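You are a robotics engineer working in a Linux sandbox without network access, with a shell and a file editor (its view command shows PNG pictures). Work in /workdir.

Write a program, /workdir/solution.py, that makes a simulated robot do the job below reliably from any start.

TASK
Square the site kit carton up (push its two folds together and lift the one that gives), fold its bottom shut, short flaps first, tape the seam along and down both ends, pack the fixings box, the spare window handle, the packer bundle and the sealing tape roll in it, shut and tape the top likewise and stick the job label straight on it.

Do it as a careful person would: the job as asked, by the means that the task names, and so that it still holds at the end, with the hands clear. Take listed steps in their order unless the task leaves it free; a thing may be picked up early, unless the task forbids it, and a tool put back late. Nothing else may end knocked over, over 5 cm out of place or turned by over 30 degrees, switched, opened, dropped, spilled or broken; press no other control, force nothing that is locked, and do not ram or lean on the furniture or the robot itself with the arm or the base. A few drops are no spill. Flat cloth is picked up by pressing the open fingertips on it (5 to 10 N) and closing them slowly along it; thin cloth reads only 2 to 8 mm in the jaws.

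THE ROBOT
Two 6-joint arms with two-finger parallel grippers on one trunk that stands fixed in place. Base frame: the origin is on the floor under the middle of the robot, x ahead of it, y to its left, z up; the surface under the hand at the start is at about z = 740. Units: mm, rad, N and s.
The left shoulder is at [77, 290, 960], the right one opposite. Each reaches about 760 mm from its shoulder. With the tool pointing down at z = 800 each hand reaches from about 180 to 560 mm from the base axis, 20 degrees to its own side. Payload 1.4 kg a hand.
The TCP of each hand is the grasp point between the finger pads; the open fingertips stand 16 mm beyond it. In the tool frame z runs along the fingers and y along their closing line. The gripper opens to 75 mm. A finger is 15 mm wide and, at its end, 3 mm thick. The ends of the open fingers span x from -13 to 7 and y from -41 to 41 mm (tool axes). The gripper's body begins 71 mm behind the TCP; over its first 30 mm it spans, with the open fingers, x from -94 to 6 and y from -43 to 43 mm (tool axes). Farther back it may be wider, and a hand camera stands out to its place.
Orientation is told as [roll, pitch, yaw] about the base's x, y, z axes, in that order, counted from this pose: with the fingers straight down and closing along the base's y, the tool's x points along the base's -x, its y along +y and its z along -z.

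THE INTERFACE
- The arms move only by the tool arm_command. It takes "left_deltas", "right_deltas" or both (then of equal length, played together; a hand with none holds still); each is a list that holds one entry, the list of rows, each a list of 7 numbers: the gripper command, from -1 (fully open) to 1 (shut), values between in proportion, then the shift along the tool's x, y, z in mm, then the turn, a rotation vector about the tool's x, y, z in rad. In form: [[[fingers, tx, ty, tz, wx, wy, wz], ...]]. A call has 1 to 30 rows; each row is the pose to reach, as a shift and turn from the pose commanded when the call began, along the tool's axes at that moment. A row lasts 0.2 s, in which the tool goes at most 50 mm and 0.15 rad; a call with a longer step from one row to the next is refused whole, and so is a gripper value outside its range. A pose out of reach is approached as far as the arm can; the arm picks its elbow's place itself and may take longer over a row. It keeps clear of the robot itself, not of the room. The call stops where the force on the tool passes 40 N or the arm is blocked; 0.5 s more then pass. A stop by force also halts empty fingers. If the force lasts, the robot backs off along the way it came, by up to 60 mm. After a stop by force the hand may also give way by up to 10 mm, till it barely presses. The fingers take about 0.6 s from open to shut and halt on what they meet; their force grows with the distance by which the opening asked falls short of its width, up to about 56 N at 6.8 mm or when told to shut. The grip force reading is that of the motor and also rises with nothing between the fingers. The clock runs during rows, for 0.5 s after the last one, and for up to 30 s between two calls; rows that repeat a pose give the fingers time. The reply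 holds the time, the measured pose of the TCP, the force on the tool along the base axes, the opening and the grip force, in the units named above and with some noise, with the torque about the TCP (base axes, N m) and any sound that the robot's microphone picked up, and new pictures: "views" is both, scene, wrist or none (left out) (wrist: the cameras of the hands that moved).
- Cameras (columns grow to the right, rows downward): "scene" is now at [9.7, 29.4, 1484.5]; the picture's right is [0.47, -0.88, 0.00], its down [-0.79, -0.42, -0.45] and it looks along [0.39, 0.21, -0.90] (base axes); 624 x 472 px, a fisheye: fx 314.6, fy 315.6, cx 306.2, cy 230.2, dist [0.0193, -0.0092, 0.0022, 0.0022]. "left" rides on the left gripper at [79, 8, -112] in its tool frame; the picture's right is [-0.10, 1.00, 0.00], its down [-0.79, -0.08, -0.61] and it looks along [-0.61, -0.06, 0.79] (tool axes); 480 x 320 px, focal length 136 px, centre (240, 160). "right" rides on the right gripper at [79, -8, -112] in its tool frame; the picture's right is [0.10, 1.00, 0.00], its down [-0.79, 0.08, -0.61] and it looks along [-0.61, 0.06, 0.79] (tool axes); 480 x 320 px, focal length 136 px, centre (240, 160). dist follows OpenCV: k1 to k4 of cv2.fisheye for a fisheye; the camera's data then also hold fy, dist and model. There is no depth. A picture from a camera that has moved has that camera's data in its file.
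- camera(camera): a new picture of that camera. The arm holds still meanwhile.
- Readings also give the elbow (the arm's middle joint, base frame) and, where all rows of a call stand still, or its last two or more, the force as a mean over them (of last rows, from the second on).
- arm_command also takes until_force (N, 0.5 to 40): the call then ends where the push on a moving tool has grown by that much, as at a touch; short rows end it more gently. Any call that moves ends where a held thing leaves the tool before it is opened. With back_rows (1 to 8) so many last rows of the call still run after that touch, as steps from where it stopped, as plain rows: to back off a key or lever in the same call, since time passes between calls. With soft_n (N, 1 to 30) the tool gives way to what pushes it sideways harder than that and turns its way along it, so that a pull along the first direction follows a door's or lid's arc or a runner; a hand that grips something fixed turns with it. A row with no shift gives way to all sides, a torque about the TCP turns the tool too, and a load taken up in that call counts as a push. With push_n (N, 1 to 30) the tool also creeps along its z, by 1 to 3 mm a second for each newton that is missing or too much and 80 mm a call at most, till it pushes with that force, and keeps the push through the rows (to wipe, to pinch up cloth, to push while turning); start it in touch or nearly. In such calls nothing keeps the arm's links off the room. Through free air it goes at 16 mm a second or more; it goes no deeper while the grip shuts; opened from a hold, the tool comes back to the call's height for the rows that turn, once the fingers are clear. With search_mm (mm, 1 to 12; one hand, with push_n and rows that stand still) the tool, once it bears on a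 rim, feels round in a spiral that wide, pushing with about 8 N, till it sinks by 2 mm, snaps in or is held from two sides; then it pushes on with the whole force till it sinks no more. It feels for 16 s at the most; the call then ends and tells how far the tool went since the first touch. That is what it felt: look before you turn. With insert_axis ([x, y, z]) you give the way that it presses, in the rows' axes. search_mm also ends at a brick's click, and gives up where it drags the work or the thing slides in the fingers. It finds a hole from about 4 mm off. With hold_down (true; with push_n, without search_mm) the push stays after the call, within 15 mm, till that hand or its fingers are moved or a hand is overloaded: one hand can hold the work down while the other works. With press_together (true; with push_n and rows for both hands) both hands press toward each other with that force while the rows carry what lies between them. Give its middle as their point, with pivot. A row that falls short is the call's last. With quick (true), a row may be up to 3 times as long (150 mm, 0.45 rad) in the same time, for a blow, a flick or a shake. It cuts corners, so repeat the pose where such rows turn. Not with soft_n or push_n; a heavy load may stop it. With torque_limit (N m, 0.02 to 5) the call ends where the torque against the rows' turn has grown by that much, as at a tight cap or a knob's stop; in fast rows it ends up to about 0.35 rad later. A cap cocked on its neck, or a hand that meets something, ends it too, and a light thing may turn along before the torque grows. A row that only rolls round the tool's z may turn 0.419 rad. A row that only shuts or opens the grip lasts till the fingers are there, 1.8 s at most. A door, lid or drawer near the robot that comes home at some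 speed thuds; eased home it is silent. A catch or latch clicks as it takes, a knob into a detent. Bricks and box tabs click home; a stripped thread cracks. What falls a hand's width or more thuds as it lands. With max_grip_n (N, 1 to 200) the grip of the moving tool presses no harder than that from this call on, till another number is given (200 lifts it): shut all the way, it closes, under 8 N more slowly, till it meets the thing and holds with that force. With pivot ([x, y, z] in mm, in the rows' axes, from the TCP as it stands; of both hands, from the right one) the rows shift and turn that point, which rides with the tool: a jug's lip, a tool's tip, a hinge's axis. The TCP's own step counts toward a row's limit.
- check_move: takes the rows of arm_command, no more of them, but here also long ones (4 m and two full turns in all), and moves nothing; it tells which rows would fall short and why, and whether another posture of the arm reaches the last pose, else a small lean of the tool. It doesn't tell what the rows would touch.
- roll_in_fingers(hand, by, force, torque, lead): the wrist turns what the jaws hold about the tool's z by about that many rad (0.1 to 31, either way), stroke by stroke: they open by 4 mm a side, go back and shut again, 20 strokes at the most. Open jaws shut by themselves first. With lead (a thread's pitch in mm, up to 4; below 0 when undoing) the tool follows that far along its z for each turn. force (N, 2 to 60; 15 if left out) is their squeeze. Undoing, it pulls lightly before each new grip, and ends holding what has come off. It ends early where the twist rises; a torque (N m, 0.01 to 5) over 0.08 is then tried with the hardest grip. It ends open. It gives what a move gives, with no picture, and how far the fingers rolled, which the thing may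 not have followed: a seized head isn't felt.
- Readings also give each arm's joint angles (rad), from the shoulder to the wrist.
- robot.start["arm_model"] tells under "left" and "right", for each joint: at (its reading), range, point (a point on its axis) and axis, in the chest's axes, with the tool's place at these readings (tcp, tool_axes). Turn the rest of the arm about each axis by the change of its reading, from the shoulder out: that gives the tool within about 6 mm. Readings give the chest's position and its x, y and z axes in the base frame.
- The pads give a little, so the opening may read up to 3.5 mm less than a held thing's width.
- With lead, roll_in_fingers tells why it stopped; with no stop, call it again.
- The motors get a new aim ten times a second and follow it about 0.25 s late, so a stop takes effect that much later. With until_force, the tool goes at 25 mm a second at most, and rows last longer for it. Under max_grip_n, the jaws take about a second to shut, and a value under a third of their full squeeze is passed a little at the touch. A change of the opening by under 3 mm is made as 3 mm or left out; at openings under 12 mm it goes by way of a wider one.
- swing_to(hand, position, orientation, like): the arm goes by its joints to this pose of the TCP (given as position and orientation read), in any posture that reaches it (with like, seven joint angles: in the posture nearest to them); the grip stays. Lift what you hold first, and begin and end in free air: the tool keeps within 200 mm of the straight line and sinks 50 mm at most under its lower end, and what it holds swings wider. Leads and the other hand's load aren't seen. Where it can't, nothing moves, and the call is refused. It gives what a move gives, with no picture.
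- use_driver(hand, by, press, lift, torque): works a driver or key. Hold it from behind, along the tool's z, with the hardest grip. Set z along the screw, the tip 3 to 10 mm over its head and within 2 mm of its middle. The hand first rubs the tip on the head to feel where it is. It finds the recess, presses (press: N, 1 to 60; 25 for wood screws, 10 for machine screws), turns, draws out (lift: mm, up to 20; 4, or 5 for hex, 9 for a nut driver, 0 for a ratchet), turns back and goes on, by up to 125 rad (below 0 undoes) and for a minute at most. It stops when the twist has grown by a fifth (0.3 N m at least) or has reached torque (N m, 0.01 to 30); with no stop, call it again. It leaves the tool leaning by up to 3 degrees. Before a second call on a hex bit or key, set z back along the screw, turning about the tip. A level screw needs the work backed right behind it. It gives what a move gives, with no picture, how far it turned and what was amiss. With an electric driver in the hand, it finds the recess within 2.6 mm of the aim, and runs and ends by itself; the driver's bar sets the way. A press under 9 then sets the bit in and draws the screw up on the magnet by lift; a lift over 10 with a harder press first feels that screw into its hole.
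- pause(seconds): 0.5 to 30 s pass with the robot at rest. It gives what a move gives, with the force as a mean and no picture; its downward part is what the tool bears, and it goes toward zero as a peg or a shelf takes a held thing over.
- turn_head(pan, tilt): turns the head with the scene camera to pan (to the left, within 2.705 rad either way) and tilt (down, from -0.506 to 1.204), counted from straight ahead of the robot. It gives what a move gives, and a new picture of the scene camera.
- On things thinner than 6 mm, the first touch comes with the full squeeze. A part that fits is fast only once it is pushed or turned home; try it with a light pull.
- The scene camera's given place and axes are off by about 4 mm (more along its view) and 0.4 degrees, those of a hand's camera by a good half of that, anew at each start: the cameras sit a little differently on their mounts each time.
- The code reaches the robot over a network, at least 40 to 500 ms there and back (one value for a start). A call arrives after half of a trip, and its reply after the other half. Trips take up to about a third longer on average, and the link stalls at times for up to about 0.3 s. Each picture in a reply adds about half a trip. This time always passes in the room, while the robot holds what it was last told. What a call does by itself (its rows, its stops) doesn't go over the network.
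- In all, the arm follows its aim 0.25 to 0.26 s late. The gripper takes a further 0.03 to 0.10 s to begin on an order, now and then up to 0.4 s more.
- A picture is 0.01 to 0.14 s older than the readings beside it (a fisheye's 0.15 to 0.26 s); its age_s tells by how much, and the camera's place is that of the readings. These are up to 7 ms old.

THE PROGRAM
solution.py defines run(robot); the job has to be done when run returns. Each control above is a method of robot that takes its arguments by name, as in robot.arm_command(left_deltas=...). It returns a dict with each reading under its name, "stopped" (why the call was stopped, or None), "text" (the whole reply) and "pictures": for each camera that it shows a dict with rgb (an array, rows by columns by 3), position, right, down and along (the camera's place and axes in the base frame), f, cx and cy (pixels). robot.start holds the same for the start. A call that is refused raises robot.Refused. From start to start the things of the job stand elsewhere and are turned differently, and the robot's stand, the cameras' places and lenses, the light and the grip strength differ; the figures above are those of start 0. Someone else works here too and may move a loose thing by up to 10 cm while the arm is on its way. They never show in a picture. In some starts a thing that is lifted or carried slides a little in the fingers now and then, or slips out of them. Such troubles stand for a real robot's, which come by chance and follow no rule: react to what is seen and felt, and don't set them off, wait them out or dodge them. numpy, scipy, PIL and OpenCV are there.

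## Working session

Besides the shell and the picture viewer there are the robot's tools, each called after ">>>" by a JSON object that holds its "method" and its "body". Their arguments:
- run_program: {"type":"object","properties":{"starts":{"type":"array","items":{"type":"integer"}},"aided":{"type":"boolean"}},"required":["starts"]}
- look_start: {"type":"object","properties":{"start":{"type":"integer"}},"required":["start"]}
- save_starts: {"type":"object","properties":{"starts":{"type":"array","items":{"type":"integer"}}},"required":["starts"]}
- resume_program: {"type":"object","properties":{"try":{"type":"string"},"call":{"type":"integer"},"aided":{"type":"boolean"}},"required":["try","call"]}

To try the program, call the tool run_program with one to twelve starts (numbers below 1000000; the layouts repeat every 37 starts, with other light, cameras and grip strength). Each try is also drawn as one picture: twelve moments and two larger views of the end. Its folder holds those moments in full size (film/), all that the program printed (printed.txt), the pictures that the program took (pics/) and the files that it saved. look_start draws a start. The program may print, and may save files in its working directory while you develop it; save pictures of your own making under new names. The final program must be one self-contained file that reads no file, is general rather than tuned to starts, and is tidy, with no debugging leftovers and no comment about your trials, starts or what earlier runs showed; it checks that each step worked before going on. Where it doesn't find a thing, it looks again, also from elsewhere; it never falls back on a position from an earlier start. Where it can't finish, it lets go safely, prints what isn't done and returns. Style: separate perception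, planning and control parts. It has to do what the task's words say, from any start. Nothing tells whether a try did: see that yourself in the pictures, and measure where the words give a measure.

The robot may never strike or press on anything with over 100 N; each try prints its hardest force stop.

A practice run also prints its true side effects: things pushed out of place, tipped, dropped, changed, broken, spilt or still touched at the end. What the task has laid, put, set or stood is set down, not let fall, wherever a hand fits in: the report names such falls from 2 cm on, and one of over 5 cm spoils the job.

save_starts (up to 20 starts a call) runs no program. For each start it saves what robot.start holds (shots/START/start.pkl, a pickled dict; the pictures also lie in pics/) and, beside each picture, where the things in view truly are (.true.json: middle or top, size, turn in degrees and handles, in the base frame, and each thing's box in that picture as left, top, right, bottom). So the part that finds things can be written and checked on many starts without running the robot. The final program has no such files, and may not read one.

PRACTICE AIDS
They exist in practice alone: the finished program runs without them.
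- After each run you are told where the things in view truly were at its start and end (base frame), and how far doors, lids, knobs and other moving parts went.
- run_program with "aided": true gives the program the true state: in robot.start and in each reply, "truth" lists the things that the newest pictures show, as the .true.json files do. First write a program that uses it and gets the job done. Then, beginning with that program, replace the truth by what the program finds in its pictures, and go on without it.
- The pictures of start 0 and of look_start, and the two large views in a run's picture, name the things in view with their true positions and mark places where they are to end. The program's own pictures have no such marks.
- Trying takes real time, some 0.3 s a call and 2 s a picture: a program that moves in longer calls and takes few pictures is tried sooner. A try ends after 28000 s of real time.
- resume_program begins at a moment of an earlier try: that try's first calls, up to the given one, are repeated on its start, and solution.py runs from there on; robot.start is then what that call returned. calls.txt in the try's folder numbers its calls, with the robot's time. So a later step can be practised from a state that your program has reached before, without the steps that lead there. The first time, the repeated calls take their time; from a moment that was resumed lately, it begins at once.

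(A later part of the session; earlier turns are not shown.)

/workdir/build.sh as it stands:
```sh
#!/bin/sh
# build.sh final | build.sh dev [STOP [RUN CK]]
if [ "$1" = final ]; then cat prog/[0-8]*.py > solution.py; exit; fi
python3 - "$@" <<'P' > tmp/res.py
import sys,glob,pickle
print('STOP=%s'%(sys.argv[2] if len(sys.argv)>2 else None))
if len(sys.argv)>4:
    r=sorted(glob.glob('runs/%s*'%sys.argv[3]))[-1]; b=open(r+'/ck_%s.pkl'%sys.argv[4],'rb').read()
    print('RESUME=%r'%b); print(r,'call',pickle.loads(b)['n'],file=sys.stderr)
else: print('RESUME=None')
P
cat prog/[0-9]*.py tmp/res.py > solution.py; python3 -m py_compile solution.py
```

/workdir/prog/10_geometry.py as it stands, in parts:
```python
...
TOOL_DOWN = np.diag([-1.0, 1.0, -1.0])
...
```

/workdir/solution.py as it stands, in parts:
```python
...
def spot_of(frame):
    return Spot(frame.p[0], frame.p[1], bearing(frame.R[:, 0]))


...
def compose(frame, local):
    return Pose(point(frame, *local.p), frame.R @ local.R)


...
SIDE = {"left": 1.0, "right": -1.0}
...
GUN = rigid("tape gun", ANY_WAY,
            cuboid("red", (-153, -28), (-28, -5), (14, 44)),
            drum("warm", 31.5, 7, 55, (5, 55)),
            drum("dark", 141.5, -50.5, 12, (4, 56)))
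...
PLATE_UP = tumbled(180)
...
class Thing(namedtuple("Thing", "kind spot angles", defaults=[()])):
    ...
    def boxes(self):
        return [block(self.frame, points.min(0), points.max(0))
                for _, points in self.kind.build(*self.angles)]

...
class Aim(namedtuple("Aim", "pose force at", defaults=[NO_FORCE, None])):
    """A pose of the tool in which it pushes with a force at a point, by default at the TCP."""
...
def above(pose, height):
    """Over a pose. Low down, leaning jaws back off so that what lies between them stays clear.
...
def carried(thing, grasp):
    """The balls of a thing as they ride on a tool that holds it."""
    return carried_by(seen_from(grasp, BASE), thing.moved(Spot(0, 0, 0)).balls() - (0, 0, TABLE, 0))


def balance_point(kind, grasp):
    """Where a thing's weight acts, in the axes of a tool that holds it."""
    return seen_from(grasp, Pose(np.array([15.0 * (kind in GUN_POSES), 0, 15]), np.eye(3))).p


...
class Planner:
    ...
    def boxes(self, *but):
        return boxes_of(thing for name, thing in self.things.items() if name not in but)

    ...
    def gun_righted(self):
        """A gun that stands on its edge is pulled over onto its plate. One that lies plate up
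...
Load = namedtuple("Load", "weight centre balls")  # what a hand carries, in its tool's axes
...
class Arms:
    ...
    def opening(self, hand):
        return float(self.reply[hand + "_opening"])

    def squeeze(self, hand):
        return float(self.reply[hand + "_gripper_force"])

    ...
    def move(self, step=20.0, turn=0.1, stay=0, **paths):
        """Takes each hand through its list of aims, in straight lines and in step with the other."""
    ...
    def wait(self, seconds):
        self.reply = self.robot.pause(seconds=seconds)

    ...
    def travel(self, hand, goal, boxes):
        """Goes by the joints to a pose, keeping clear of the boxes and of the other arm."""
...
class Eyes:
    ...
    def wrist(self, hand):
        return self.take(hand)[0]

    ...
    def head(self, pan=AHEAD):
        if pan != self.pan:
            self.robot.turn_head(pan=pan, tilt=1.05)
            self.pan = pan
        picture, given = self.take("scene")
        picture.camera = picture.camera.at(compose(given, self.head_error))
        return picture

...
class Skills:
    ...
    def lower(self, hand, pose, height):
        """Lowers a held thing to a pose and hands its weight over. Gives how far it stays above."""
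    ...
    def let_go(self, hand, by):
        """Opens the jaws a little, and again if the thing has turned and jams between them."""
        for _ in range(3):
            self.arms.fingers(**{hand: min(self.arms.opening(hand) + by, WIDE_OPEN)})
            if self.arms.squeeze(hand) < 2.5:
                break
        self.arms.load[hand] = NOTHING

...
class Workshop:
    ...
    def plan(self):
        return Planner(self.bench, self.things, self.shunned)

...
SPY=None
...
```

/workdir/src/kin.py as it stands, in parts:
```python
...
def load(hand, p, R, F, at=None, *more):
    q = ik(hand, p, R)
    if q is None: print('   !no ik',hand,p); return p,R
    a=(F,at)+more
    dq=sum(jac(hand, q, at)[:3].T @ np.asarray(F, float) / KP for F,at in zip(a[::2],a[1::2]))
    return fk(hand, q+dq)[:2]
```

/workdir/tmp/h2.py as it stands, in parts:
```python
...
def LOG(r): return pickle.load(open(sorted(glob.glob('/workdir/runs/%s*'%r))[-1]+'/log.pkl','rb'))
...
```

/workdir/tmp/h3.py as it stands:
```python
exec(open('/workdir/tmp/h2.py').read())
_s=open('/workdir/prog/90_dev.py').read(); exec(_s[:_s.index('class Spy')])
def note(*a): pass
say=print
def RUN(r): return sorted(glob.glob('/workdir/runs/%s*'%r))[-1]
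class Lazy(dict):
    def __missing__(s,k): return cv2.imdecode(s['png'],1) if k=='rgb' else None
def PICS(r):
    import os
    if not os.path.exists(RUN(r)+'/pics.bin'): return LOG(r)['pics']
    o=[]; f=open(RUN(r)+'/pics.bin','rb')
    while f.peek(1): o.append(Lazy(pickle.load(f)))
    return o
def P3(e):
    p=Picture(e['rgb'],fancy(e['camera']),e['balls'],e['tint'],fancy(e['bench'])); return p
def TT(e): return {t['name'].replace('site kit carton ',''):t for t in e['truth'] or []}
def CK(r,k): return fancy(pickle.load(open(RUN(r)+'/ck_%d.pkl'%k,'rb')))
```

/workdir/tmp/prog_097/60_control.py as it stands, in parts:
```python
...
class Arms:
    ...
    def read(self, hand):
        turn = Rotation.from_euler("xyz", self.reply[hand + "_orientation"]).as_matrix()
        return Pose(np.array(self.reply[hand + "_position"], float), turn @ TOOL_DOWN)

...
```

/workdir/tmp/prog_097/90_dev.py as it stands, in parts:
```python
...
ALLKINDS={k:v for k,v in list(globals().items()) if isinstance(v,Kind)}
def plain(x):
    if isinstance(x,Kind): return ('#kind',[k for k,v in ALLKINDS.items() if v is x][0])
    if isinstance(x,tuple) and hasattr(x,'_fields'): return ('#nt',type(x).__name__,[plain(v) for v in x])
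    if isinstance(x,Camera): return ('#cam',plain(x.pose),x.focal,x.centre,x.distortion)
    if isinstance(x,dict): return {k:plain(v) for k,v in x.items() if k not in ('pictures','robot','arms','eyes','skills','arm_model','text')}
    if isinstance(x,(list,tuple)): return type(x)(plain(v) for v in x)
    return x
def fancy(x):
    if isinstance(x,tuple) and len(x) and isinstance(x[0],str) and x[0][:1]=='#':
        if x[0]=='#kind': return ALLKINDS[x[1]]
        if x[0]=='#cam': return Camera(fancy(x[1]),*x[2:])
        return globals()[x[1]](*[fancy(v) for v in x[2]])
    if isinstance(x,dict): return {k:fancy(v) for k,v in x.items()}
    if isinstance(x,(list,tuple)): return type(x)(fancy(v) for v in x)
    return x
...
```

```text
truly, at the start (base frame, mm): fixings box middle [438.0, 247.0, 756.0], turned -5.0 degrees; site kit carton inside top [514.0, -187.0, 818.0], turned -104.0 degrees; spare window handle middle [557.0, 12.0, 749.0], turned 23.0 degrees; packer bundle middle [428.0, 18.0, 752.0], turned -71.0 degrees; sealing tape roll middle [490.0, 125.0, 750.0], turned 110.0 degrees; job label middle [594.0, 171.0, 815.0], turned -68.0 degrees; site kit carton front bottom flap middle [471.0, -176.0, 742.0], turned to 0.0 degrees (shut 90.0, open 0.0); site kit carton left bottom flap middle [483.0, -143.0, 748.0], turned to 0.0 degrees (shut 90.0, open 0.0); site kit carton back bottom flap middle [435.0, -321.0, 751.0], turned to 0.0 degrees (shut 90.0, open 0.0); site kit carton right bottom flap middle [430.0, -357.0, 744.0], turned to -0.0 degrees (shut 90.0, open 0.0); site kit carton left wall middle [563.0, -163.0, 748.0], turned to 2.0 degrees (shut 90.0, open 0.0); site kit carton back wall middle [518.0, -342.0, 751.0], turned to 178.0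 degrees (shut 90.0, open 0.0); site kit carton left top flap middle [643.0, -182.0, 748.0], turned to 0.0 degrees (shut 90.0, open 0.0); site kit carton back top flap middle [602.0, -363.0, 751.0], turned to 0.0 degrees (shut 90.0, open 0.0)
truly, at the end (base frame, mm): site kit carton middle [375.0, -14.0, 864.0], turned -21.0 degrees; fixings box middle [438.0, 247.0, 756.0], turned -5.0 degrees; spare window handle middle [392.0, 391.0, 749.0], turned 6.0 degrees; packer bundle middle [367.0, 324.0, 752.0], turned 0.0 degrees; sealing tape roll middle [463.0, 328.0, 750.0], turned -129.0 degrees; job label middle [594.0, 171.0, 815.0], turned -68.0 degrees
truly, parts that move: site kit carton front bottom flap turns from 90 (shut) to 0 (open) degrees: 0 at the start, -2 to 85.2 on the way, 49.3 at the end; site kit carton left bottom flap turns from 90 (shut) to 0 (open) degrees: 0 at the start, 0 to 147.2 on the way, 88.8 at the end; site kit carton back bottom flap turns from 90 (shut) to 0 (open) degrees: 0 at the start, -7 to 87.4 on the way, 50.7 at the end; site kit carton right bottom flap turns from 90 (shut) to 0 (open) degrees: -0 at the start, -0 to 147.5 on the way, 88.9 at the end; site kit carton left wall turns from 90 (shut) to 0 (open) degrees: 2 at the start, 2 to 135 on the way, 87.4 at the end; site kit carton back wall turns from 90 (shut) to 0 (open) degrees: 178 at the start, 45 to 178 on the way, 92.6 at the end; site kit carton left top flap turns from 90 (shut) to 0 (open) degrees: 0 at the start, 0 to 1.3 on the way, 1.1 at the end; site kit carton back top flap turns from 90 (shut) to 0 (open) degrees: 0 at the start, 0 to 2.6 on the way, 1.1 at the end
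#260 move_gun gun_to_hand (0, [610.0, -567.0, -6.0])
#304 dropped 0 aim 1
#305 move_gun gun_righted (1, [638.0, -326.0, 127.0])
#319 move_gun gun_righted (1, [628.0, -340.0, 125.0])
#332 move_gun gun_righted (1, [525.0, -377.0, 155.0])
#357 move_gun gun_righted (1, [385.0, -697.0, 163.0])
#384 move_gun gun_righted (1, [410.0, -679.0, -163.0])
#397 move_gun gun_righted (1, [412.0, -552.0, -164.0])
#423 move_gun gun_righted None
#447 TROUBLE the tape gun is not seen to lie flat
#454 move_gun gun_righted None
#483 move_gun gun_righted None
#512 move_gun gun_righted None
#541 move_gun gun_righted None
#570 move_gun gun_righted None
#599 move_gun gun_righted None
#628 move_gun gun_righted None
#651 TROUBLE the tape gun is not seen to lie flat
#658 move_gun gun_righted None
#687 move_gun gun_righted None
#716 move_gun gun_righted None
#745 move_gun gun_righted None
#774 move_gun gun_righted None
#803 move_gun gun_righted None
#832 move_gun gun_righted None
#855 TROUBLE the tape gun is not seen to lie flat
#862 move_gun gun_righted None
#891 move_gun gun_righted None
#920 move_gun gun_righted None
#949 move_gun gun_righted None
#978 move_gun gun_righted None
#1007 move_gun gun_righted None
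#1036 move_gun gun_righted None
#1059 TROUBLE the tape gun is not seen to lie flat
#1059 FAILED in 7 recover Trouble('the tape gun is not seen to lie flat')
  File "solution.py", line 3249, in attempt

start 602: the program ran to its end; ended at 3644 s after 1116 calls; force stops 0; side effects: site gun on the floor; picture: runs/098_start602/film.png
truly, at the start (base frame, mm): site kit carton middle [488.0, -149.0, 742.0], turned -85.0 degrees; fixings box middle [413.0, 76.0, 756.0], turned 142.0 degrees; site kit carton inside top [446.0, -152.0, 818.0], turned -85.0 degrees; spare window handle middle [538.0, 229.0, 749.0], turned -115.0 degrees; packer bundle middle [565.0, 47.0, 752.0], turned -173.0 degrees; sealing tape roll middle [409.0, 235.0, 750.0], turned 126.0 degrees; job label middle [698.0, 167.0, 815.0], turned -103.0 degrees; site kit carton left bottom flap middle [403.0, -121.0, 748.0], turned to 0.0 degrees (shut 90.0, open 0.0); site kit carton front bottom flap middle [402.0, -156.0, 742.0], turned to 0.0 degrees (shut 90.0, open 0.0); site kit carton left wall middle [485.0, -114.0, 748.0], turned to 2.0 degrees (shut 90.0, open 0.0); site kit carton back bottom flap middle [416.0, -306.0, 751.0], turned to 0.0 degrees (shut 90.0, open 0.0); site kit carton left top flap middle [567.0, -106.0, 748.0], turned to 0.0 degrees (shut 90.0, open 0.0); site kit carton back wall middle [502.0, -298.0, 751.0], turned to 178.0 degrees (shut 90.0, open 0.0); site kit carton back top flap middle [588.0, -290.0, 751.0], turned to 0.0 degrees (shut 90.0, open 0.0)
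truly, at the end (base frame, mm): site kit carton middle [388.0, 49.0, 864.0], turned -9.0 degrees; fixings box middle [380.0, 405.0, 756.0], turned -171.0 degrees; site kit carton inside top [400.0, 124.0, 906.0], turned -9.0 degrees; spare window handle middle [396.0, 341.0, 749.0], turned 2.0 degrees; packer bundle middle [499.0, 404.0, 752.0], turned -175.0 degrees; sealing tape roll middle [394.0, 273.0, 750.0], turned 123.0 degrees; job label middle [698.0, 167.0, 815.0], turned -103.0 degrees
truly, parts that move: site kit carton left bottom flap turns from 90 (shut) to 0 (open) degrees: 0 at the start, 0 to 153 on the way, 92.6 at the end; site kit carton front bottom flap turns from 90 (shut) to 0 (open) degrees: 0 at the start, -2 to 83.6 on the way, 48.5 at the end; site kit carton left wall turns from 90 (shut) to 0 (open) degrees: 2 at the start, 2 to 135 on the way, 87.4 at the end; site kit carton back bottom flap turns from 90 (shut) to 0 (open) degrees: 0 at the start, -8.1 to 90.4 on the way, 52.8 at the end; site kit carton left top flap turns from 90 (shut) to 0 (open) degrees: 0 at the start, 0 to 1.3 on the way, 1.1 at the end; site kit carton back wall turns from 90 (shut) to 0 (open) degrees: 178 at the start, 45 to 178 on the way, 92.6 at the end; site kit carton back top flap turns from 90 (shut) to 0 (open) degrees: 0 at the start, 0 to 3.1 on the way, 0.9 at the end; site kit carton front top flap turns from 90 (shut) to 0 (open) degrees: 0 at the start, -0.2 to 4.2 on the way, 0.1 at the end
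#279 move_gun gun_to_hand (0, [514.0, -509.0, -4.0])
#320 dropped 0 aim 0
#321 move_gun gun_righted (1, [558.0, -268.0, -181.0])
#349 move_gun gun_righted None
#378 move_gun gun_righted None
#407 move_gun gun_righted None
#435 move_gun gun_righted None
#464 move_gun gun_righted None
#492 move_gun gun_righted None
#515 TROUBLE the tape gun is not seen to lie flat
#522 move_gun gun_righted None
#550 move_gun gun_righted None
#579 move_gun gun_righted None
#607 move_gun gun_righted None
#636 move_gun gun_righted None
#664 move_gun gun_righted None
#693 move_gun gun_righted None
#715 TROUBLE the tape gun is not seen to lie flat
#722 move_gun gun_righted None
#751 move_gun gun_righted None
#779 move_gun gun_righted None
#808 move_gun gun_righted None
#836 move_gun gun_righted None
#865 move_gun gun_righted None
#893 move_gun gun_righted None
#916 TROUBLE the tape gun is not seen to lie flat
#923 move_gun gun_righted None
#951 move_gun gun_righted None
#980 move_gun gun_righted None
#1008 move_gun gun_righted None
#1037 move_gun gun_righted None
#1065 move_gun gun_righted None
#1094 move_gun gun_righted None
#1116 TROUBLE the tape gun is not seen to lie flat
#1116 FAILED in 7 recover Trouble('the tape gun is not seen to lie flat')
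  File "solution.py", line 3249, in attempt

start 605: the program ran to its end; ended at 961 s after 346 calls; force stops 0; side effects: site carton is still touched; site carton front bottom is still touched; picture: runs/098_start605/film.png
truly, at the start (base frame, mm): site kit carton middle [474.0, -98.0, 742.0], turned -60.0 degrees; fixings box middle [555.0, 131.0, 756.0], turned -177.0 degrees; site kit carton inside top [438.0, -119.0, 818.0], turned -60.0 degrees; spare window handle middle [620.0, 258.0, 749.0], turned -99.0 degrees; packer bundle middle [521.0, 229.0, 752.0], turned -25.0 degrees; sealing tape roll middle [451.0, 398.0, 750.0], turned 102.0 degrees; job label middle [727.0, 244.0, 815.0], turned -87.0 degrees; site kit carton left bottom flap middle [385.0, -109.0, 748.0], turned to 0.0 degrees (shut 90.0, open 0.0); site kit carton front bottom flap middle [400.0, -141.0, 742.0], turned to 0.0 degrees (shut 90.0, open 0.0); site kit carton left wall middle [457.0, -68.0, 748.0], turned to 2.0 degrees (shut 90.0, open 0.0); site kit carton back bottom flap middle [475.0, -271.0, 751.0], turned to 0.0 degrees (shut 90.0, open 0.0); site kit carton left top flap middle [528.0, -26.0, 748.0], turned to 0.0 degrees (shut 90.0, open 0.0); site kit carton front top flap middle [549.0, -55.0, 742.0], turned to 0.0 degrees (shut 90.0, open 0.0); site kit carton back wall middle [550.0, -228.0, 751.0], turned to 178.0 degrees (shut 90.0, open 0.0); site kit carton back top flap middle [624.0, -184.0, 751.0], turned to 0.0 degrees (shut 90.0, open 0.0)
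truly, at the end (base frame, mm): site kit carton middle [274.0, -55.0, 840.0], turned -22.0 degrees; fixings box middle [413.0, 323.0, 756.0], turned -178.0 degrees; site kit carton inside top [277.0, 17.0, 889.0], turned -22.0 degrees; spare window handle middle [553.0, 349.0, 749.0], turned 4.0 degrees; packer bundle middle [420.0, 257.0, 752.0], turned -7.0 degrees; sealing tape roll middle [451.0, 398.0, 750.0], turned 102.0 degrees; job label middle [727.0, 244.0, 815.0], turned -87.0 degrees
truly, parts that move: site kit carton left bottom flap turns from 90 (shut) to 0 (open) degrees: 0 at the start, 0 to 144.1 on the way, 88.7 at the end; site kit carton front bottom flap turns from 90 (shut) to 0 (open) degrees: 0 at the start, -1.7 to 86.9 on the way, 50.4 at the end; site kit carton left wall turns from 90 (shut) to 0 (open) degrees: 2 at the start, 2 to 134.5 on the way, 87.4 at the end; site kit carton back bottom flap turns from 90 (shut) to 0 (open) degrees: 0 at the start, -6.7 to 83.7 on the way, 48.5 at the end; site kit carton left top flap turns from 90 (shut) to 0 (open) degrees: 0 at the start, 0 to 0.1 on the way, 0.1 at the end; site kit carton front top flap turns from 90 (shut) to 0 (open) degrees: 0 at the start, -0.2 to 4 on the way, 0.7 at the end; site kit carton back wall turns from 90 (shut) to 0 (open) degrees: 178 at the start, 45.5 to 178 on the way, 88.2 at the end; site kit carton back top flap turns from 90 (shut) to 0 (open) degrees: 0 at the start, 0 to 2 on the way, 0.7 at the end
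#252 move_gun gun_to_hand (0, [614.0, -487.0, 32.0])
#296 dropped 0 aim 3
#301 move_gun gun_righted None
#307 TROUBLE the carton is not seen
#314 move_gun gun_righted None
#320 TROUBLE the carton is not seen
#327 move_gun gun_righted None
#333 TROUBLE the carton is not seen
#340 move_gun gun_righted None
#346 TROUBLE the carton is not seen
#346 FAILED in 7 recover Trouble('the carton is not seen')
  File "solution.py", line 3249, in attempt

start 608: the program ran to its end; ended at 949 s after 375 calls; force stops 0; side effects: none; picture: runs/098_start608/film.png
truly, at the start (base frame, mm): site kit carton middle [446.0, -276.0, 742.0], turned -68.0 degrees; fixings box middle [353.0, -41.0, 756.0], turned 102.0 degrees; site kit carton inside top [407.0, -292.0, 818.0], turned -68.0 degrees; spare window handle middle [483.0, 122.0, 749.0], turned -103.0 degrees; packer bundle middle [363.0, 88.0, 752.0], turned -105.0 degrees; sealing tape roll middle [363.0, 216.0, 750.0], turned 28.0 degrees; job label middle [619.0, 101.0, 815.0], turned -106.0 degrees; site kit carton left bottom flap middle [356.0, -275.0, 748.0], turned to 0.0 degrees (shut 90.0, open 0.0); site kit carton left wall middle [432.0, -244.0, 748.0], turned to 2.0 degrees (shut 90.0, open 0.0); site kit carton front bottom flap middle [366.0, -309.0, 742.0], turned to 0.0 degrees (shut 90.0, open 0.0); site kit carton left top flap middle [509.0, -213.0, 748.0], turned to 0.0 degrees (shut 90.0, open 0.0); site kit carton front top flap middle [526.0, -244.0, 742.0], turned to 0.0 degrees (shut 90.0, open 0.0); site kit carton back bottom flap middle [422.0, -448.0, 751.0], turned to 0.0 degrees (shut 90.0, open 0.0); site kit carton back wall middle [502.0, -415.0, 751.0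], turned to 178.0 degrees (shut 90.0, open 0.0); site kit carton back top flap middle [582.0, -383.0, 751.0], turned to 0.0 degrees (shut 90.0, open 0.0); red tape gun middle [529.0, -603.0, 769.0], turned 24.0 degrees
truly, at the end (base frame, mm): site kit carton middle [387.0, -98.0, 864.0], turned -18.0 degrees; fixings box middle [330.0, 382.0, 756.0], turned -173.0 degrees; site kit carton inside top [411.0, -25.0, 906.0], turned -18.0 degrees; spare window handle middle [461.0, 394.0, 749.0], turned 5.0 degrees; packer bundle middle [314.0, 311.0, 752.0], turned 2.0 degrees; sealing tape roll middle [409.0, 318.0, 750.0], turned 29.0 degrees; job label middle [619.0, 101.0, 815.0], turned -106.0 degrees; red tape gun middle [301.0, -620.0, 767.0], turned 146.0 degrees
truly, parts that move: site kit carton left bottom flap turns from 90 (shut) to 0 (open) degrees: 0 at the start, 0 to 145.2 on the way, 88.7 at the end; site kit carton left wall turns from 90 (shut) to 0 (open) degrees: 2 at the start, 2 to 133.8 on the way, 87.4 at the end; site kit carton front bottom flap turns from 90 (shut) to 0 (open) degrees: 0 at the start, -1.9 to 85.4 on the way, 49.8 at the end; site kit carton left top flap turns from 90 (shut) to 0 (open) degrees: 0 at the start, 0 to 0.2 on the way, 0.2 at the end; site kit carton front top flap turns from 90 (shut) to 0 (open) degrees: 0 at the start, -0.4 to 4.6 on the way, -0.1 at the end; site kit carton back bottom flap turns from 90 (shut) to 0 (open) degrees: 0 at the start, -8.2 to 84.9 on the way, 49.5 at the end; site kit carton back wall turns from 90 (shut) to 0 (open) degrees: 178 at the start, 46.2 to 178 on the way, 92.6 at the end; site kit carton back top flap turns from 90 (shut) to 0 (open) degrees: 0 at the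 start, 0 to 3.4 on the way, 2 at the end
#136 TROUBLE stopped in row 17 (left hand): the arm was blocked; the commanded pose is now the measured one
#321 dropped 0 aim 2
#322 move_gun gun_righted (1, [510.0, -394.0, -173.0])
#347 move_gun gun_righted (1, [355.0, -569.0, 132.0])
#372 move_gun gun_righted (2, [341.0, -596.0, 131.0])
#375 FAILED in 7 recover IndexError('list index out of range')
    if isinstance(x,Kind): return ('#kind',[k for k,v in ALLKINDS.items() if v is x][0])

start 610: the program ran to its end; ended at 743 s after 320 calls; force stops 0; side effects: none; picture: runs/098_start610/film.png
truly, at the start (base frame, mm): fixings box middle [430.0, 22.0, 756.0], turned 169.0 degrees; site kit carton inside top [355.0, -163.0, 818.0], turned -91.0 degrees; spare window handle middle [491.0, 172.0, 749.0], turned -111.0 degrees; packer bundle middle [329.0, 70.0, 752.0], turned 81.0 degrees; sealing tape roll middle [330.0, 231.0, 750.0], turned 98.0 degrees; job label middle [627.0, 83.0, 815.0], turned -70.0 degrees; site kit carton front bottom flap middle [311.0, -162.0, 742.0], turned to 0.0 degrees (shut 90.0, open 0.0); site kit carton left bottom flap middle [316.0, -127.0, 748.0], turned to 0.0 degrees (shut 90.0, open 0.0); site kit carton left wall middle [398.0, -129.0, 748.0], turned to 2.0 degrees (shut 90.0, open 0.0); site kit carton back bottom flap middle [307.0, -312.0, 751.0], turned to 0.0 degrees (shut 90.0, open 0.0); site kit carton back wall middle [394.0, -314.0, 751.0], turned to 178.0 degrees (shut 90.0, open 0.0); site kit carton front top flap middle [484.0, -166.0, 742.0], turned to 0.0 degrees (shut 90.0, open 0.0); site kit carton left top flap middle [481.0, -131.0, 748.0], turned to 0.0 degrees (shut 90.0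, open 0.0); site kit carton back top flap middle [480.0, -316.0, 751.0], turned to 0.0 degrees (shut 90.0, open 0.0); label feeder middle [652.0, 92.0, 777.0], turned -70.0 degrees
truly, at the end (base frame, mm): site kit carton middle [347.0, -96.0, 864.0], turned -19.0 degrees; fixings box middle [317.0, 377.0, 756.0], turned -172.0 degrees; site kit carton inside top [372.0, -23.0, 906.0], turned -19.0 degrees; spare window handle middle [459.0, 398.0, 749.0], turned 4.0 degrees; packer bundle middle [323.0, 308.0, 752.0], turned -179.0 degrees; sealing tape roll middle [417.0, 320.0, 750.0], turned 99.0 degrees; job label middle [627.0, 83.0, 815.0], turned -70.0 degrees
truly, parts that move: site kit carton front bottom flap turns from 90 (shut) to 0 (open) degrees: 0 at the start, -1.5 to 84.9 on the way, 49.3 at the end; site kit carton left bottom flap turns from 90 (shut) to 0 (open) degrees: 0 at the start, 0 to 148 on the way, 89.2 at the end; site kit carton left wall turns from 90 (shut) to 0 (open) degrees: 2 at the start, 2 to 135 on the way, 88.1 at the end; site kit carton back bottom flap turns from 90 (shut) to 0 (open) degrees: 0 at the start, -6.7 to 83.6 on the way, 48.6 at the end; site kit carton back wall turns from 90 (shut) to 0 (open) degrees: 178 at the start, 45 to 178 on the way, 92 at the end; site kit carton front top flap turns from 90 (shut) to 0 (open) degrees: 0 at the start, 0 to 4.1 on the way, 1 at the end; site kit carton left top flap turns from 90 (shut) to 0 (open) degrees: 0 at the start, 0 to 1.2 on the way, 1.1 at the end; site kit carton back top flap turns from 90 (shut) to 0 (open) degrees: 0 at the start, 0 to 3 on the way, 1.4 at the end
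#38 TROUBLE the fingers land on the fixings box
#274 move_gun gun_to_hand (0, [501.0, -617.0, -11.0])
#318 dropped 0 aim 3
#319 move_gun gun_righted (2, [744.0, -57.0, -151.0])
#320 FAILED in 7 recover IndexError('list index out of range')
    if isinstance(x,Kind): return ('#kind',[k for k,v in ALLKINDS.items() if v is x][0])

start 612: the program ran to its end; ended at 2302 s after 973 calls; force stops 0; side effects: site gun is still touched; picture: runs/098_start612/film.png
truly, at the start (base frame, mm): site kit carton middle [430.0, -151.0, 742.0], turned -91.0 degrees; fixings box middle [305.0, 65.0, 756.0], turned 4.0 degrees; site kit carton inside top [388.0, -150.0, 818.0], turned -91.0 degrees; spare window handle middle [461.0, 121.0, 749.0], turned -78.0 degrees; packer bundle middle [321.0, 136.0, 752.0], turned -8.0 degrees; sealing tape roll middle [362.0, 244.0, 750.0], turned -85.0 degrees; job label middle [560.0, 130.0, 815.0], turned -90.0 degrees; site kit carton front bottom flap middle [344.0, -149.0, 742.0], turned to 0.0 degrees (shut 90.0, open 0.0); site kit carton left bottom flap middle [348.0, -114.0, 748.0], turned to 0.0 degrees (shut 90.0, open 0.0); site kit carton back bottom flap middle [342.0, -299.0, 751.0], turned to 0.0 degrees (shut 90.0, open 0.0); site kit carton left wall middle [431.0, -115.0, 748.0], turned to 2.0 degrees (shut 90.0, open 0.0); site kit carton back wall middle [428.0, -300.0, 751.0], turned to 178.0 degrees (shut 90.0, open 0.0); site kit carton left top flap middle [513.0, -116.0, 748.0], turned to 0.0 degrees (shut 90.0, open 0.0); site kit carton front top flap middle [516.0, -152.0, 742.0], turned to 0.0 degrees (shut 90.0, open 0.0); site kit carton back top flap middle [515.0, -301.0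, 751.0], turned to 0.0 degrees (shut 90.0, open 0.0); red tape gun middle [419.0, -536.0, 769.0], turned 10.0 degrees
truly, at the end (base frame, mm): site kit carton middle [288.0, -74.0, 864.0], turned -21.0 degrees; fixings box middle [374.0, 408.0, 756.0], turned 11.0 degrees; site kit carton inside top [316.0, -2.0, 906.0], turned -21.0 degrees; spare window handle middle [295.0, 337.0, 749.0], turned 4.0 degrees; packer bundle middle [493.0, 400.0, 752.0], turned 6.0 degrees; sealing tape roll middle [362.0, 244.0, 750.0], turned -85.0 degrees; job label middle [560.0, 130.0, 815.0], turned -90.0 degrees; red tape gun middle [436.0, -403.0, 814.0], turned -140.0 degrees; site kit carton right top flap middle [422.0, -43.0, 782.0], turned to 0.0 degrees (shut 90.0, open 0.0); leaflet middle [796.0, -203.0, 873.0], turned -93.0 degrees; site kit carton right bottom flap middle [387.0, -29.0, 907.0], turned to 91.7 degrees (shut 90.0, open 0.0); site kit carton front top flap middle [288.0, -74.0, 778.0], turned to -0.1 degrees (shut 90.0, open 0.0); site kit carton front bottom flap middle [298.0, -47.0, 937.0], turned to 48.4 degrees (shut 90.0, open 0.0); site kit carton back bottom flap middle [337.0, 41.0, 937.0], turned to 49.4 degrees (shut 90.0, open 0.0); site kit carton back wall middle [347.0, 68.0, 864.0], turned to 91.6 degrees (shut 90.0, open 0.0); site kit carton left bottom flap middle [248.0, 22.0, 909.0], turned to 88.1 degrees (shut 90.0, open 0.0)
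truly, parts that move: site kit carton front bottom flap turns from 90 (shut) to 0 (open) degrees: 0 at the start, 0 to 83.9 on the way, 48.4 at the end; site kit carton left bottom flap turns from 90 (shut) to 0 (open) degrees: 0 at the start, 0 to 145.5 on the way, 88.1 at the end; site kit carton back bottom flap turns from 90 (shut) to 0 (open) degrees: 0 at the start, -7.2 to 85.7 on the way, 49.4 at the end; site kit carton left wall turns from 90 (shut) to 0 (open) degrees: 2 at the start, 2 to 135 on the way, 88.3 at the end; site kit carton back wall turns from 90 (shut) to 0 (open) degrees: 178 at the start, 45 to 178 on the way, 91.6 at the end; site kit carton left top flap turns from 90 (shut) to 0 (open) degrees: 0 at the start, 0 to 0.4 on the way, 0.4 at the end; site kit carton front top flap turns from 90 (shut) to 0 (open) degrees: 0 at the start, -0.7 to 4.4 on the way, -0.1 at the end; site kit carton back top flap turns from 90 (shut) to 0 (open) degrees: 0 at the start, 0 to 3.3 on the way, 1.4 at the end
#259 move_gun gun_to_hand (0, [436.0, -537.0, 11.0])
#302 dropped 0 aim 1
#303 move_gun gun_righted (1, [599.0, -241.0, -100.0])
#317 move_gun gun_righted (1, [534.0, -340.0, -125.0])
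#340 move_gun gun_righted (1, [372.0, -617.0, 166.0])
#363 move_gun gun_righted (1, [302.0, -648.0, 132.0])
#387 move_gun gun_righted (1, [323.0, -642.0, 147.0])
#412 move_gun gun_righted (1, [317.0, -641.0, 145.0])
#437 move_gun gun_righted (1, [307.0, -644.0, 141.0])
#459 TROUBLE the tape gun is not seen to lie flat
#462 move_gun gun_righted (1, [299.0, -661.0, 147.0])
#486 move_gun gun_righted (1, [314.0, -655.0, 140.0])
#511 move_gun gun_righted (1, [312.0, -646.0, 150.0])
#537 move_gun gun_righted (1, [308.0, -667.0, 149.0])
#562 move_gun gun_righted (1, [320.0, -651.0, 148.0])
#586 move_gun gun_righted (1, [301.0, -653.0, 135.0])
#610 move_gun gun_righted (1, [322.0, -662.0, 144.0])
#633 TROUBLE the tape gun is not seen to lie flat
#636 move_gun gun_righted (1, [307.0, -645.0, 141.0])
#661 move_gun gun_righted (1, [313.0, -649.0, 146.0])
#684 move_gun gun_righted (1, [314.0, -653.0, 142.0])
#707 move_gun gun_righted (1, [319.0, -651.0, 145.0])
#730 move_gun gun_righted (1, [313.0, -650.0, 145.0])
#755 move_gun gun_righted (1, [315.0, -644.0, 141.0])
#779 move_gun gun_righted (1, [309.0, -659.0, 143.0])
#802 TROUBLE the tape gun is not seen to lie flat
#805 move_gun gun_righted (1, [313.0, -645.0, 141.0])
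#830 move_gun gun_righted (1, [309.0, -659.0, 138.0])
#855 move_gun gun_righted (1, [319.0, -652.0, 142.0])
#878 move_gun gun_righted (1, [316.0, -670.0, 144.0])
#902 move_gun gun_righted (1, [303.0, -655.0, 147.0])
#927 move_gun gun_righted (1, [330.0, -639.0, 139.0])
#951 move_gun gun_righted (1, [320.0, -658.0, 142.0])
#973 TROUBLE the tape gun is not seen to lie flat
#973 FAILED in 7 recover Trouble('the tape gun is not seen to lie flat')
  File "solution.py", line 3249, in attempt

start 615: the program ran to its end; ended at 850 s after 328 calls; force stops 0; side effects: none; picture: runs/098_start615/film.png
truly, at the start (base frame, mm): site kit carton middle [427.0, -237.0, 742.0], turned -99.0 degrees; fixings box middle [346.0, 15.0, 756.0], turned -40.0 degrees; site kit carton inside top [385.0, -230.0, 818.0], turned -99.0 degrees; spare window handle middle [506.0, 10.0, 749.0], turned -98.0 degrees; packer bundle middle [319.0, 144.0, 752.0], turned 62.0 degrees; sealing tape roll middle [459.0, 134.0, 750.0], turned -19.0 degrees; job label middle [617.0, 25.0, 815.0], turned -98.0 degrees; site kit carton front bottom flap middle [341.0, -224.0, 742.0], turned to 0.0 degrees (shut 90.0, open 0.0); site kit carton left bottom flap middle [350.0, -190.0, 748.0], turned to 0.0 degrees (shut 90.0, open 0.0); site kit carton back bottom flap middle [318.0, -372.0, 751.0], turned to 0.0 degrees (shut 90.0, open 0.0); site kit carton left wall middle [432.0, -202.0, 748.0], turned to 2.0 degrees (shut 90.0, open 0.0); site kit carton back wall middle [404.0, -385.0, 751.0], turned to 178.0 degrees (shut 90.0, open 0.0); site kit carton front top flap middle [512.0, -250.0, 742.0], turned to 0.0 degrees (shut 90.0, open 0.0); site kit carton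 left top flap middle [513.0, -215.0, 748.0], turned to 0.0 degrees (shut 90.0, open 0.0); site kit carton back top flap middle [489.0, -398.0, 751.0], turned to 0.0 degrees (shut 90.0, open 0.0); leaflet middle [740.0, -286.0, 873.0], turned -97.0 degrees
truly, at the end (base frame, mm): site kit carton middle [368.0, -116.0, 864.0], turned -18.0 degrees; fixings box middle [323.0, 333.0, 756.0], turned 4.0 degrees; site kit carton inside top [392.0, -43.0, 906.0], turned -18.0 degrees; spare window handle middle [459.0, 344.0, 749.0], turned 3.0 degrees; packer bundle middle [323.0, 263.0, 752.0], turned -3.0 degrees; sealing tape roll middle [419.0, 278.0, 750.0], turned -20.0 degrees; job label middle [617.0, 25.0, 815.0], turned -98.0 degrees; red tape gun middle [425.0, -207.0, 827.0], turned 159.0 degrees; site kit carton front bottom flap middle [377.0, -89.0, 938.0], turned to 48.1 degrees (shut 90.0, open 0.0); site kit carton right bottom flap middle [465.0, -65.0, 907.0], turned to 91.7 degrees (shut 90.0, open 0.0); site kit carton front top flap middle [368.0, -117.0, 778.0], turned to -0.5 degrees (shut 90.0, open 0.0); site kit carton left bottom flap middle [324.0, -23.0, 907.0], turned to 91.1 degrees (shut 90.0, open 0.0); site kit carton right top flap middle [501.0, -79.0, 782.0], turned to -0.0 degrees (shut 90.0, open 0.0); site kit carton back bottom flap middle [413.0, 0.0, 937.0], turned to 49.0 degrees (shut 90.0, open 0.0); site kit carton left wall middle [288.0, -10.0, 864.0], turned to 87.4 degrees (shut 90.0, open 0.0); site kit carton left top flap middle [289.0, -10.0, 782.0], turned to 1.2 degrees (shut 90.0, open 0.0)
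truly, parts that move: site kit carton front bottom flap turns from 90 (shut) to 0 (open) degrees: 0 at the start, -1 to 82.7 on the way, 48.1 at the end; site kit carton left bottom flap turns from 90 (shut) to 0 (open) degrees: 0 at the start, 0 to 150.4 on the way, 91.1 at the end; site kit carton back bottom flap turns from 90 (shut) to 0 (open) degrees: 0 at the start, -8.3 to 84.2 on the way, 49 at the end; site kit carton left wall turns from 90 (shut) to 0 (open) degrees: 2 at the start, 2 to 135 on the way, 87.4 at the end; site kit carton back wall turns from 90 (shut) to 0 (open) degrees: 178 at the start, 45 to 178 on the way, 92.6 at the end; site kit carton front top flap turns from 90 (shut) to 0 (open) degrees: 0 at the start, -0.5 to 4.6 on the way, -0.5 at the end; site kit carton left top flap turns from 90 (shut) to 0 (open) degrees: 0 at the start, 0 to 1.3 on the way, 1.2 at the end; site kit carton back top flap turns from 90 (shut) to 0 (open) degrees: 0 at the start, 0 to 3.8 on the way, 2 at the end
#282 move_gun gun_to_hand (0, [561.0, -621.0, -1.0])
#324 dropped 0 aim 0
#325 move_gun gun_righted (5, [440.0, -238.0, 159.0])
#328 FAILED in 7 recover IndexError('list index out of range')
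    if isinstance(x,Kind): return ('#kind',[k for k,v in ALLKINDS.items() if v is x][0])

start 618: the program ran to its end; ended at 804 s after 335 calls; force stops 0; side effects: none; picture: runs/098_start618/film.png
truly, at the start (base frame, mm): site kit carton middle [351.0, -251.0, 742.0], turned -87.0 degrees; fixings box middle [439.0, 176.0, 756.0], turned 174.0 degrees; site kit carton inside top [309.0, -253.0, 818.0], turned -87.0 degrees; spare window handle middle [550.0, -176.0, 749.0], turned 18.0 degrees; packer bundle middle [347.0, 26.0, 752.0], turned -171.0 degrees; sealing tape roll middle [256.0, 152.0, 750.0], turned -27.0 degrees; job label middle [580.0, 52.0, 815.0], turned -72.0 degrees; site kit carton left bottom flap middle [267.0, -221.0, 748.0], turned to 0.0 degrees (shut 90.0, open 0.0); site kit carton front bottom flap middle [265.0, -256.0, 742.0], turned to 0.0 degrees (shut 90.0, open 0.0); site kit carton left wall middle [349.0, -216.0, 748.0], turned to 2.0 degrees (shut 90.0, open 0.0); site kit carton back bottom flap middle [273.0, -406.0, 751.0], turned to 0.0 degrees (shut 90.0, open 0.0); site kit carton left top flap middle [431.0, -211.0, 748.0], turned to 0.0 degrees (shut 90.0, open 0.0); site kit carton back wall middle [359.0, -401.0, 751.0], turned to 178.0 degrees (shut 90.0, open 0.0); site kit carton front top flap middle [437.0, -246.0, 742.0], turned to 0.0 degrees (shut 90.0, open 0.0); site kit carton back top flap middle [446.0, -396.0, 751.0], turned to 0.0 degrees (shut 90.0, open 0.0); label feeder middle [605.0, 61.0, 777.0], turned -72.0 degrees
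truly, at the end (base frame, mm): fixings box middle [300.0, 334.0, 756.0], turned -176.0 degrees; site kit carton inside top [406.0, -64.0, 906.0], turned -13.0 degrees; spare window handle middle [297.0, 230.0, 749.0], turned -8.0 degrees; packer bundle middle [421.0, 343.0, 752.0], turned -175.0 degrees; sealing tape roll middle [388.0, 277.0, 750.0], turned -69.0 degrees; job label middle [580.0, 52.0, 815.0], turned -72.0 degrees
truly, parts that move: site kit carton left bottom flap turns from 90 (shut) to 0 (open) degrees: 0 at the start, 0 to 149.4 on the way, 90.5 at the end; site kit carton front bottom flap turns from 90 (shut) to 0 (open) degrees: 0 at the start, -2.5 to 81.8 on the way, 47.6 at the end; site kit carton left wall turns from 90 (shut) to 0 (open) degrees: 2 at the start, 2 to 135 on the way, 87.4 at the end; site kit carton back bottom flap turns from 90 (shut) to 0 (open) degrees: 0 at the start, -8.2 to 85.1 on the way, 49.6 at the end; site kit carton left top flap turns from 90 (shut) to 0 (open) degrees: 0 at the start, 0 to 0.6 on the way, 0.5 at the end; site kit carton back wall turns from 90 (shut) to 0 (open) degrees: 178 at the start, 45 to 178 on the way, 92.5 at the end; site kit carton front top flap turns from 90 (shut) to 0 (open) degrees: 0 at the start, 0 to 4.7 on the way, 0.5 at the end; site kit carton back top flap turns from 90 (shut) to 0 (open) degrees: 0 at the start, 0 to 1.7 on the way, 1.6 at the end
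#290 move_gun gun_to_hand (0, [507.0, -671.0, 1.0])
#333 dropped 0 aim 0
#334 move_gun gun_righted (2, [544.0, -232.0, 173.0])
#335 FAILED in 7 recover IndexError('list index out of range')
    if isinstance(x,Kind): return ('#kind',[k for k,v in ALLKINDS.items() if v is x][0])

start 622: the program ran to its end; ended at 872 s after 351 calls; force stops 0; side effects: none; picture: runs/098_start622/film.png
truly, at the start (base frame, mm): fixings box middle [410.0, 75.0, 756.0], turned -6.0 degrees; site kit carton inside top [508.0, -74.0, 818.0], turned -116.0 degrees; spare window handle middle [502.0, 243.0, 749.0], turned 173.0 degrees; packer bundle middle [427.0, 175.0, 752.0], turned -3.0 degrees; sealing tape roll middle [541.0, 153.0, 750.0], turned 43.0 degrees; job label middle [690.0, 172.0, 815.0], turned -94.0 degrees; site kit carton back bottom flap middle [403.0, -190.0, 751.0], turned to 0.0 degrees (shut 90.0, open 0.0); site kit carton right bottom flap middle [392.0, -224.0, 744.0], turned to -0.0 degrees (shut 90.0, open 0.0); site kit carton front bottom flap middle [468.0, -55.0, 742.0], turned to 0.0 degrees (shut 90.0, open 0.0); site kit carton left bottom flap middle [487.0, -25.0, 748.0], turned to 0.0 degrees (shut 90.0, open 0.0); site kit carton back wall middle [481.0, -228.0, 751.0], turned to 178.0 degrees (shut 90.0, open 0.0); site kit carton left wall middle [561.0, -61.0, 748.0], turned to 2.0 degrees (shut 90.0, open 0.0); site kit carton back top flap middle [559.0, -265.0, 751.0], turned to 0.0 degrees (shut 90.0, open 0.0); site kit carton left top flap middle [635.0, -96.0, 748.0], turned to 0.0 degrees (shut 90.0, open 0.0)
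truly, at the end (base frame, mm): site kit carton middle [390.0, -122.0, 864.0], turned -18.0 degrees; fixings box middle [371.0, 393.0, 756.0], turned 9.0 degrees; site kit carton inside top [413.0, -49.0, 906.0], turned -18.0 degrees; spare window handle middle [388.0, 321.0, 749.0], turned 2.0 degrees; packer bundle middle [492.0, 392.0, 752.0], turned 6.0 degrees; sealing tape roll middle [492.0, 324.0, 750.0], turned -35.0 degrees; job label middle [690.0, 172.0, 815.0], turned -94.0 degrees
truly, parts that move: site kit carton back bottom flap turns from 90 (shut) to 0 (open) degrees: 0 at the start, -7.9 to 86.4 on the way, 50.5 at the end; site kit carton right bottom flap turns from 90 (shut) to 0 (open) degrees: -0 at the start, -0 to 144.1 on the way, 87.6 at the end; site kit carton front bottom flap turns from 90 (shut) to 0 (open) degrees: 0 at the start, -0.2 to 82.8 on the way, 48.2 at the end; site kit carton left bottom flap turns from 90 (shut) to 0 (open) degrees: 0 at the start, 0 to 146.6 on the way, 88.9 at the end; site kit carton back wall turns from 90 (shut) to 0 (open) degrees: 178 at the start, 45 to 178 on the way, 90.8 at the end; site kit carton left wall turns from 90 (shut) to 0 (open) degrees: 2 at the start, 2 to 135 on the way, 89.2 at the end; site kit carton back top flap turns from 90 (shut) to 0 (open) degrees: 0 at the start, 0 to 2.8 on the way, 2.1 at the end; site kit carton left top flap turns from 90 (shut) to 0 (open) degrees: 0 at the start, 0 to 0.1 on the way, 0.1 at the end
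#57 TROUBLE the packer bundle has been moved
#307 move_gun gun_to_hand (0, [572.0, -542.0, -5.0])
#349 dropped 0 aim 0
#350 move_gun gun_righted (2, [575.0, -205.0, 170.0])
#351 FAILED in 7 recover IndexError('list index out of range')
    if isinstance(x,Kind): return ('#kind',[k for k,v in ALLKINDS.items() if v is x][0])
```

```bash
cd /workdir; sed -i 's/^def plain(x):/ALLKINDS.update({"EDGE%d"%i:k for i,k in enumerate(ON_EDGE)})\ndef plain(x):/' prog/90_dev.py; grep -v find runs/098_start612/notes.txt | awk -F'[# ]' '$2>=340 && $2<=364' | cut -c1-170; cat tmp/qq.py; python3 - <<'P'
exec(open('/workdir/tmp/h3.py').read())
for c in LOG('098_start612')['calls']:
    if 348<=c['n']<=363:
        r=c['reply']; R=Rotation.from_euler('xyz',r['right_orientation']).as_matrix()@TOOL_DOWN; t=fancy(c['told'])['right']
        print(c['n'],[s.split(':')[0] for s in c['stack'][1:4]],np.round(r['right_position']),'z',R[:,2].round(2),'y',R[:,1].round(2),'op',r['right_opening'],'F',np.round(r['right_force']),'prev told',t.p.round(),r.get('heard') or '',r['stopped'] or '')
P
```

```text
#340 look [('leaf', [791.0, -195.0, 0.0]), ('cart', [325.0, -4.0, -20.0]), ('labe', [568.0, 130.0, 0.0]), ('seal', [369.0, 242.0, -0.0]), ('fixi', [380.0, 407.0, 11.0]), 
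#340 move_gun gun_righted (1, [372.0, -617.0, 166.0])
#343 confirm tape gun right [-0.9 -1.4 -3.3] 0.53 113
#351 grip tape gun 21.80 [ 1.  -2.  -2.1]
#359 set 21.80 [-2.3  0.7 -1.1]
#363 look [('leaf', [791.0, -195.0, 0.0]), ('cart', [325.0, -4.0, -20.0]), ('labe', [568.0, 130.0, 0.0]), ('seal', [369.0, 242.0, -0.0]), ('fixi', [380.0, 407.0, 11.0]), 
#363 move_gun gun_righted (1, [302.0, -648.0, 132.0])
exec(open('/workdir/tmp/h3.py').read())
np.set_printoptions(precision=2,suppress=True,linewidth=220)
r,h,a,b=sys.argv[1],sys.argv[2],int(sys.argv[3]),int(sys.argv[4])
C=LOG(r)['calls']
for c,nx in zip(C,C[1:]+C[-1:]):
    if a<=c['n']<=b and c['name']!='camera':
        x=c['reply']; told=fancy(nx['told'])[h]
        names=[s.split(':')[0] for s in c['stack']]
        print(c['n'],'/'.join(names[1:4]),np.round(x[h+'_position']),'told',told.p.round(),'q',np.delete(np.array(x[h+'_joint angles']),2),'dq',inverse(h,told)-np.delete(np.array(x[h+'_joint angles']),2),np.round(x[h+'_force']),x[h+'_opening'],(x.get('stopped') or '')[:30])
348 ['move', 'settle', 'grip'] [ 421. -660.  780.] z [ 0.3 -0.1 -1. ] y [0.3 0.9 0. ] op 44.8 F [ 1. -0.  0.] prev told [ 419. -658.  782.]  
349 ['move', 'settle', 'grip'] [ 421. -659.  769.] z [ 0.3 -0.1 -1. ] y [0.3 0.9 0. ] op 44.8 F [-0.  1.  1.] prev told [ 419. -658.  771.]  
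350 ['move', 'settle', 'grip'] [ 421. -658.  768.] z [ 0.3 -0.1 -1. ] y [0.3 0.9 0. ] op 44.8 F [-1.  1.  0.] prev told [ 420. -658.  761.]  
351 ['fingers', 'grip', 'take'] [ 422. -660.  768.] z [ 0.3 -0.1 -1. ] y [0.3 0.9 0. ] op 21.8 F [-2.  1.  1.] prev told [ 421. -658.  762.]  
352 ['move', 'lift', 'pick'] [ 421. -660.  770.] z [ 0.3 -0.1 -1. ] y [0.3 0.9 0. ] op 21.8 F [ 1. -0. -5.] prev told [ 421. -658.  762.]  
353 ['move', 'lift', 'pick'] [ 419. -657.  811.] z [ 0.3 -0.1 -1. ] y [0.3 0.9 0. ] op 21.8 F [ 0. -1. -4.] prev told [ 421. -661.  792.]  
354 ['move', 'travel', 'put'] [ 485. -349.  872.] z [ 0.7 -0.7 -0.2] y [-0.1  0.2 -1. ] op 21.8 F [-1.  0. -3.] prev told [ 419. -659.  837.]  
355 ['move', 'settle', 'lower'] [ 485. -349.  872.] z [ 0.7 -0.7 -0.2] y [-0.1  0.2 -1. ] op 21.8 F [-1. -1. -3.] prev told [ 485. -350.  881.]  
356 ['move', 'settle', 'lower'] [ 485. -349.  869.] z [ 0.7 -0.7 -0.2] y [-0.1  0.2 -1. ] op 21.8 F [-0. -0. -3.] prev told [ 485. -350.  881.]  
357 ['move', 'settle', 'lower'] [ 484. -348.  866.] z [ 0.7 -0.7 -0.2] y [-0.1  0.2 -1. ] op 21.8 F [-2. -0. -3.] prev told [ 485. -350.  877.]  
358 ['move', 'settle', 'lower'] [ 517. -409.  842.] z [ 0.7 -0.7 -0.2] y [-0.1  0.2 -1. ] op 21.8 F [-2.  0. -2.] prev told [ 485. -349.  875.]  
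359 ['move', 'settle', 'lower'] [ 516. -407.  820.] z [ 0.7 -0.7 -0.2] y [-0.1  0.2 -1. ] op 21.8 F [-2. -0.  3.] prev told [ 521. -409.  854.]  
360 ['fingers', 'let_go', 'set_down'] [ 516. -408.  820.] z [ 0.7 -0.7 -0.2] y [-0.1  0.2 -1. ] op 40.0 F [0. 1. 0.] prev told [ 516. -407.  816.]  
361 ['move', 'set_down', 'put'] [ 487. -351.  858.] z [ 0.7 -0.7 -0.2] y [-0.1  0.2 -1. ] op 40.0 F [ 1. -1. -2.] prev told [ 516. -407.  816.]  
362 ['move', 'travel', 'rest'] [ 115. -572. 1009.] z [ 0.  0. -1.] y [1.  0.2 0. ] op 40.0 F [-0. -1. -1.] prev told [ 486. -348.  866.]  
```

```bash
cd /workdir && cat > tmp/mkst.py <<'E'
# mkst.py RUN CALL > state file: things as at the last picture, told/asked after that call
exec(open('/workdir/tmp/h3.py').read())
r,n=sys.argv[1],int(sys.argv[2])
e=[e for e in PICS(r) if e['n']<=n][-1]; C=LOG(r)['calls']; nx=[c for c in C if c['n']>n][0]
print('ST=%r'%pickle.dumps(dict(things=e['things'],told=nx['told'],n=n)))
print('''
def restore(job):
    d=fancy(pickle.loads(ST)); A=job.arms; A.reply=A.robot.start; job.things=d['things']; A.told=d['told']; A.unsure=set(); SPY.n=d['n']; job.lost=[]; job.eyes.pan=None
    A.asked={h:(0. if A.squeeze(h)>5 else min(75.,A.opening(h))) for h in SIDE}
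''')
E
python3 tmp/mkst.py 098_start612 353 > tmp/st612.py
cat > tmp/exp_q.py <<'E'
def dev_steps(job):
    def exp():
        restore(job); A=job.arms; S=job.skills; h='right'
        way=job.plan.gun_righted().option; gun=job.things.pop(GUN.name)
        print('target',spot_of(way.target),way.grasp)
        A.load[h]=Load(5.3,balance_point(PLATE_UP,way.grasp),carried(gun,way.grasp))
        job.eyes.head()
        pose=compose(way.target,way.grasp); A.travel(h,above(pose,45),job.boxes()); job.eyes.head()
        S.lower(h,pose,45); job.eyes.head(); job.eyes.wrist(h)
        S.let_go(h,18); job.eyes.head(); job.eyes.wrist(h)
        A.move(10.0,right=[Aim(above(pose,45))]); job.eyes.head(); job.eyes.wrist(h)
        A.wait(2); job.eyes.head()
    return [('prep',job.prepare)]*7+[('exp',exp)]
TRIES=0
E
./build.sh dev 20 098_start612 6; cat tmp/st612.py tmp/exp_q.py >> solution.py; python3 -m py_compile solution.py
```

```text
runs/098_start612 call 302
```

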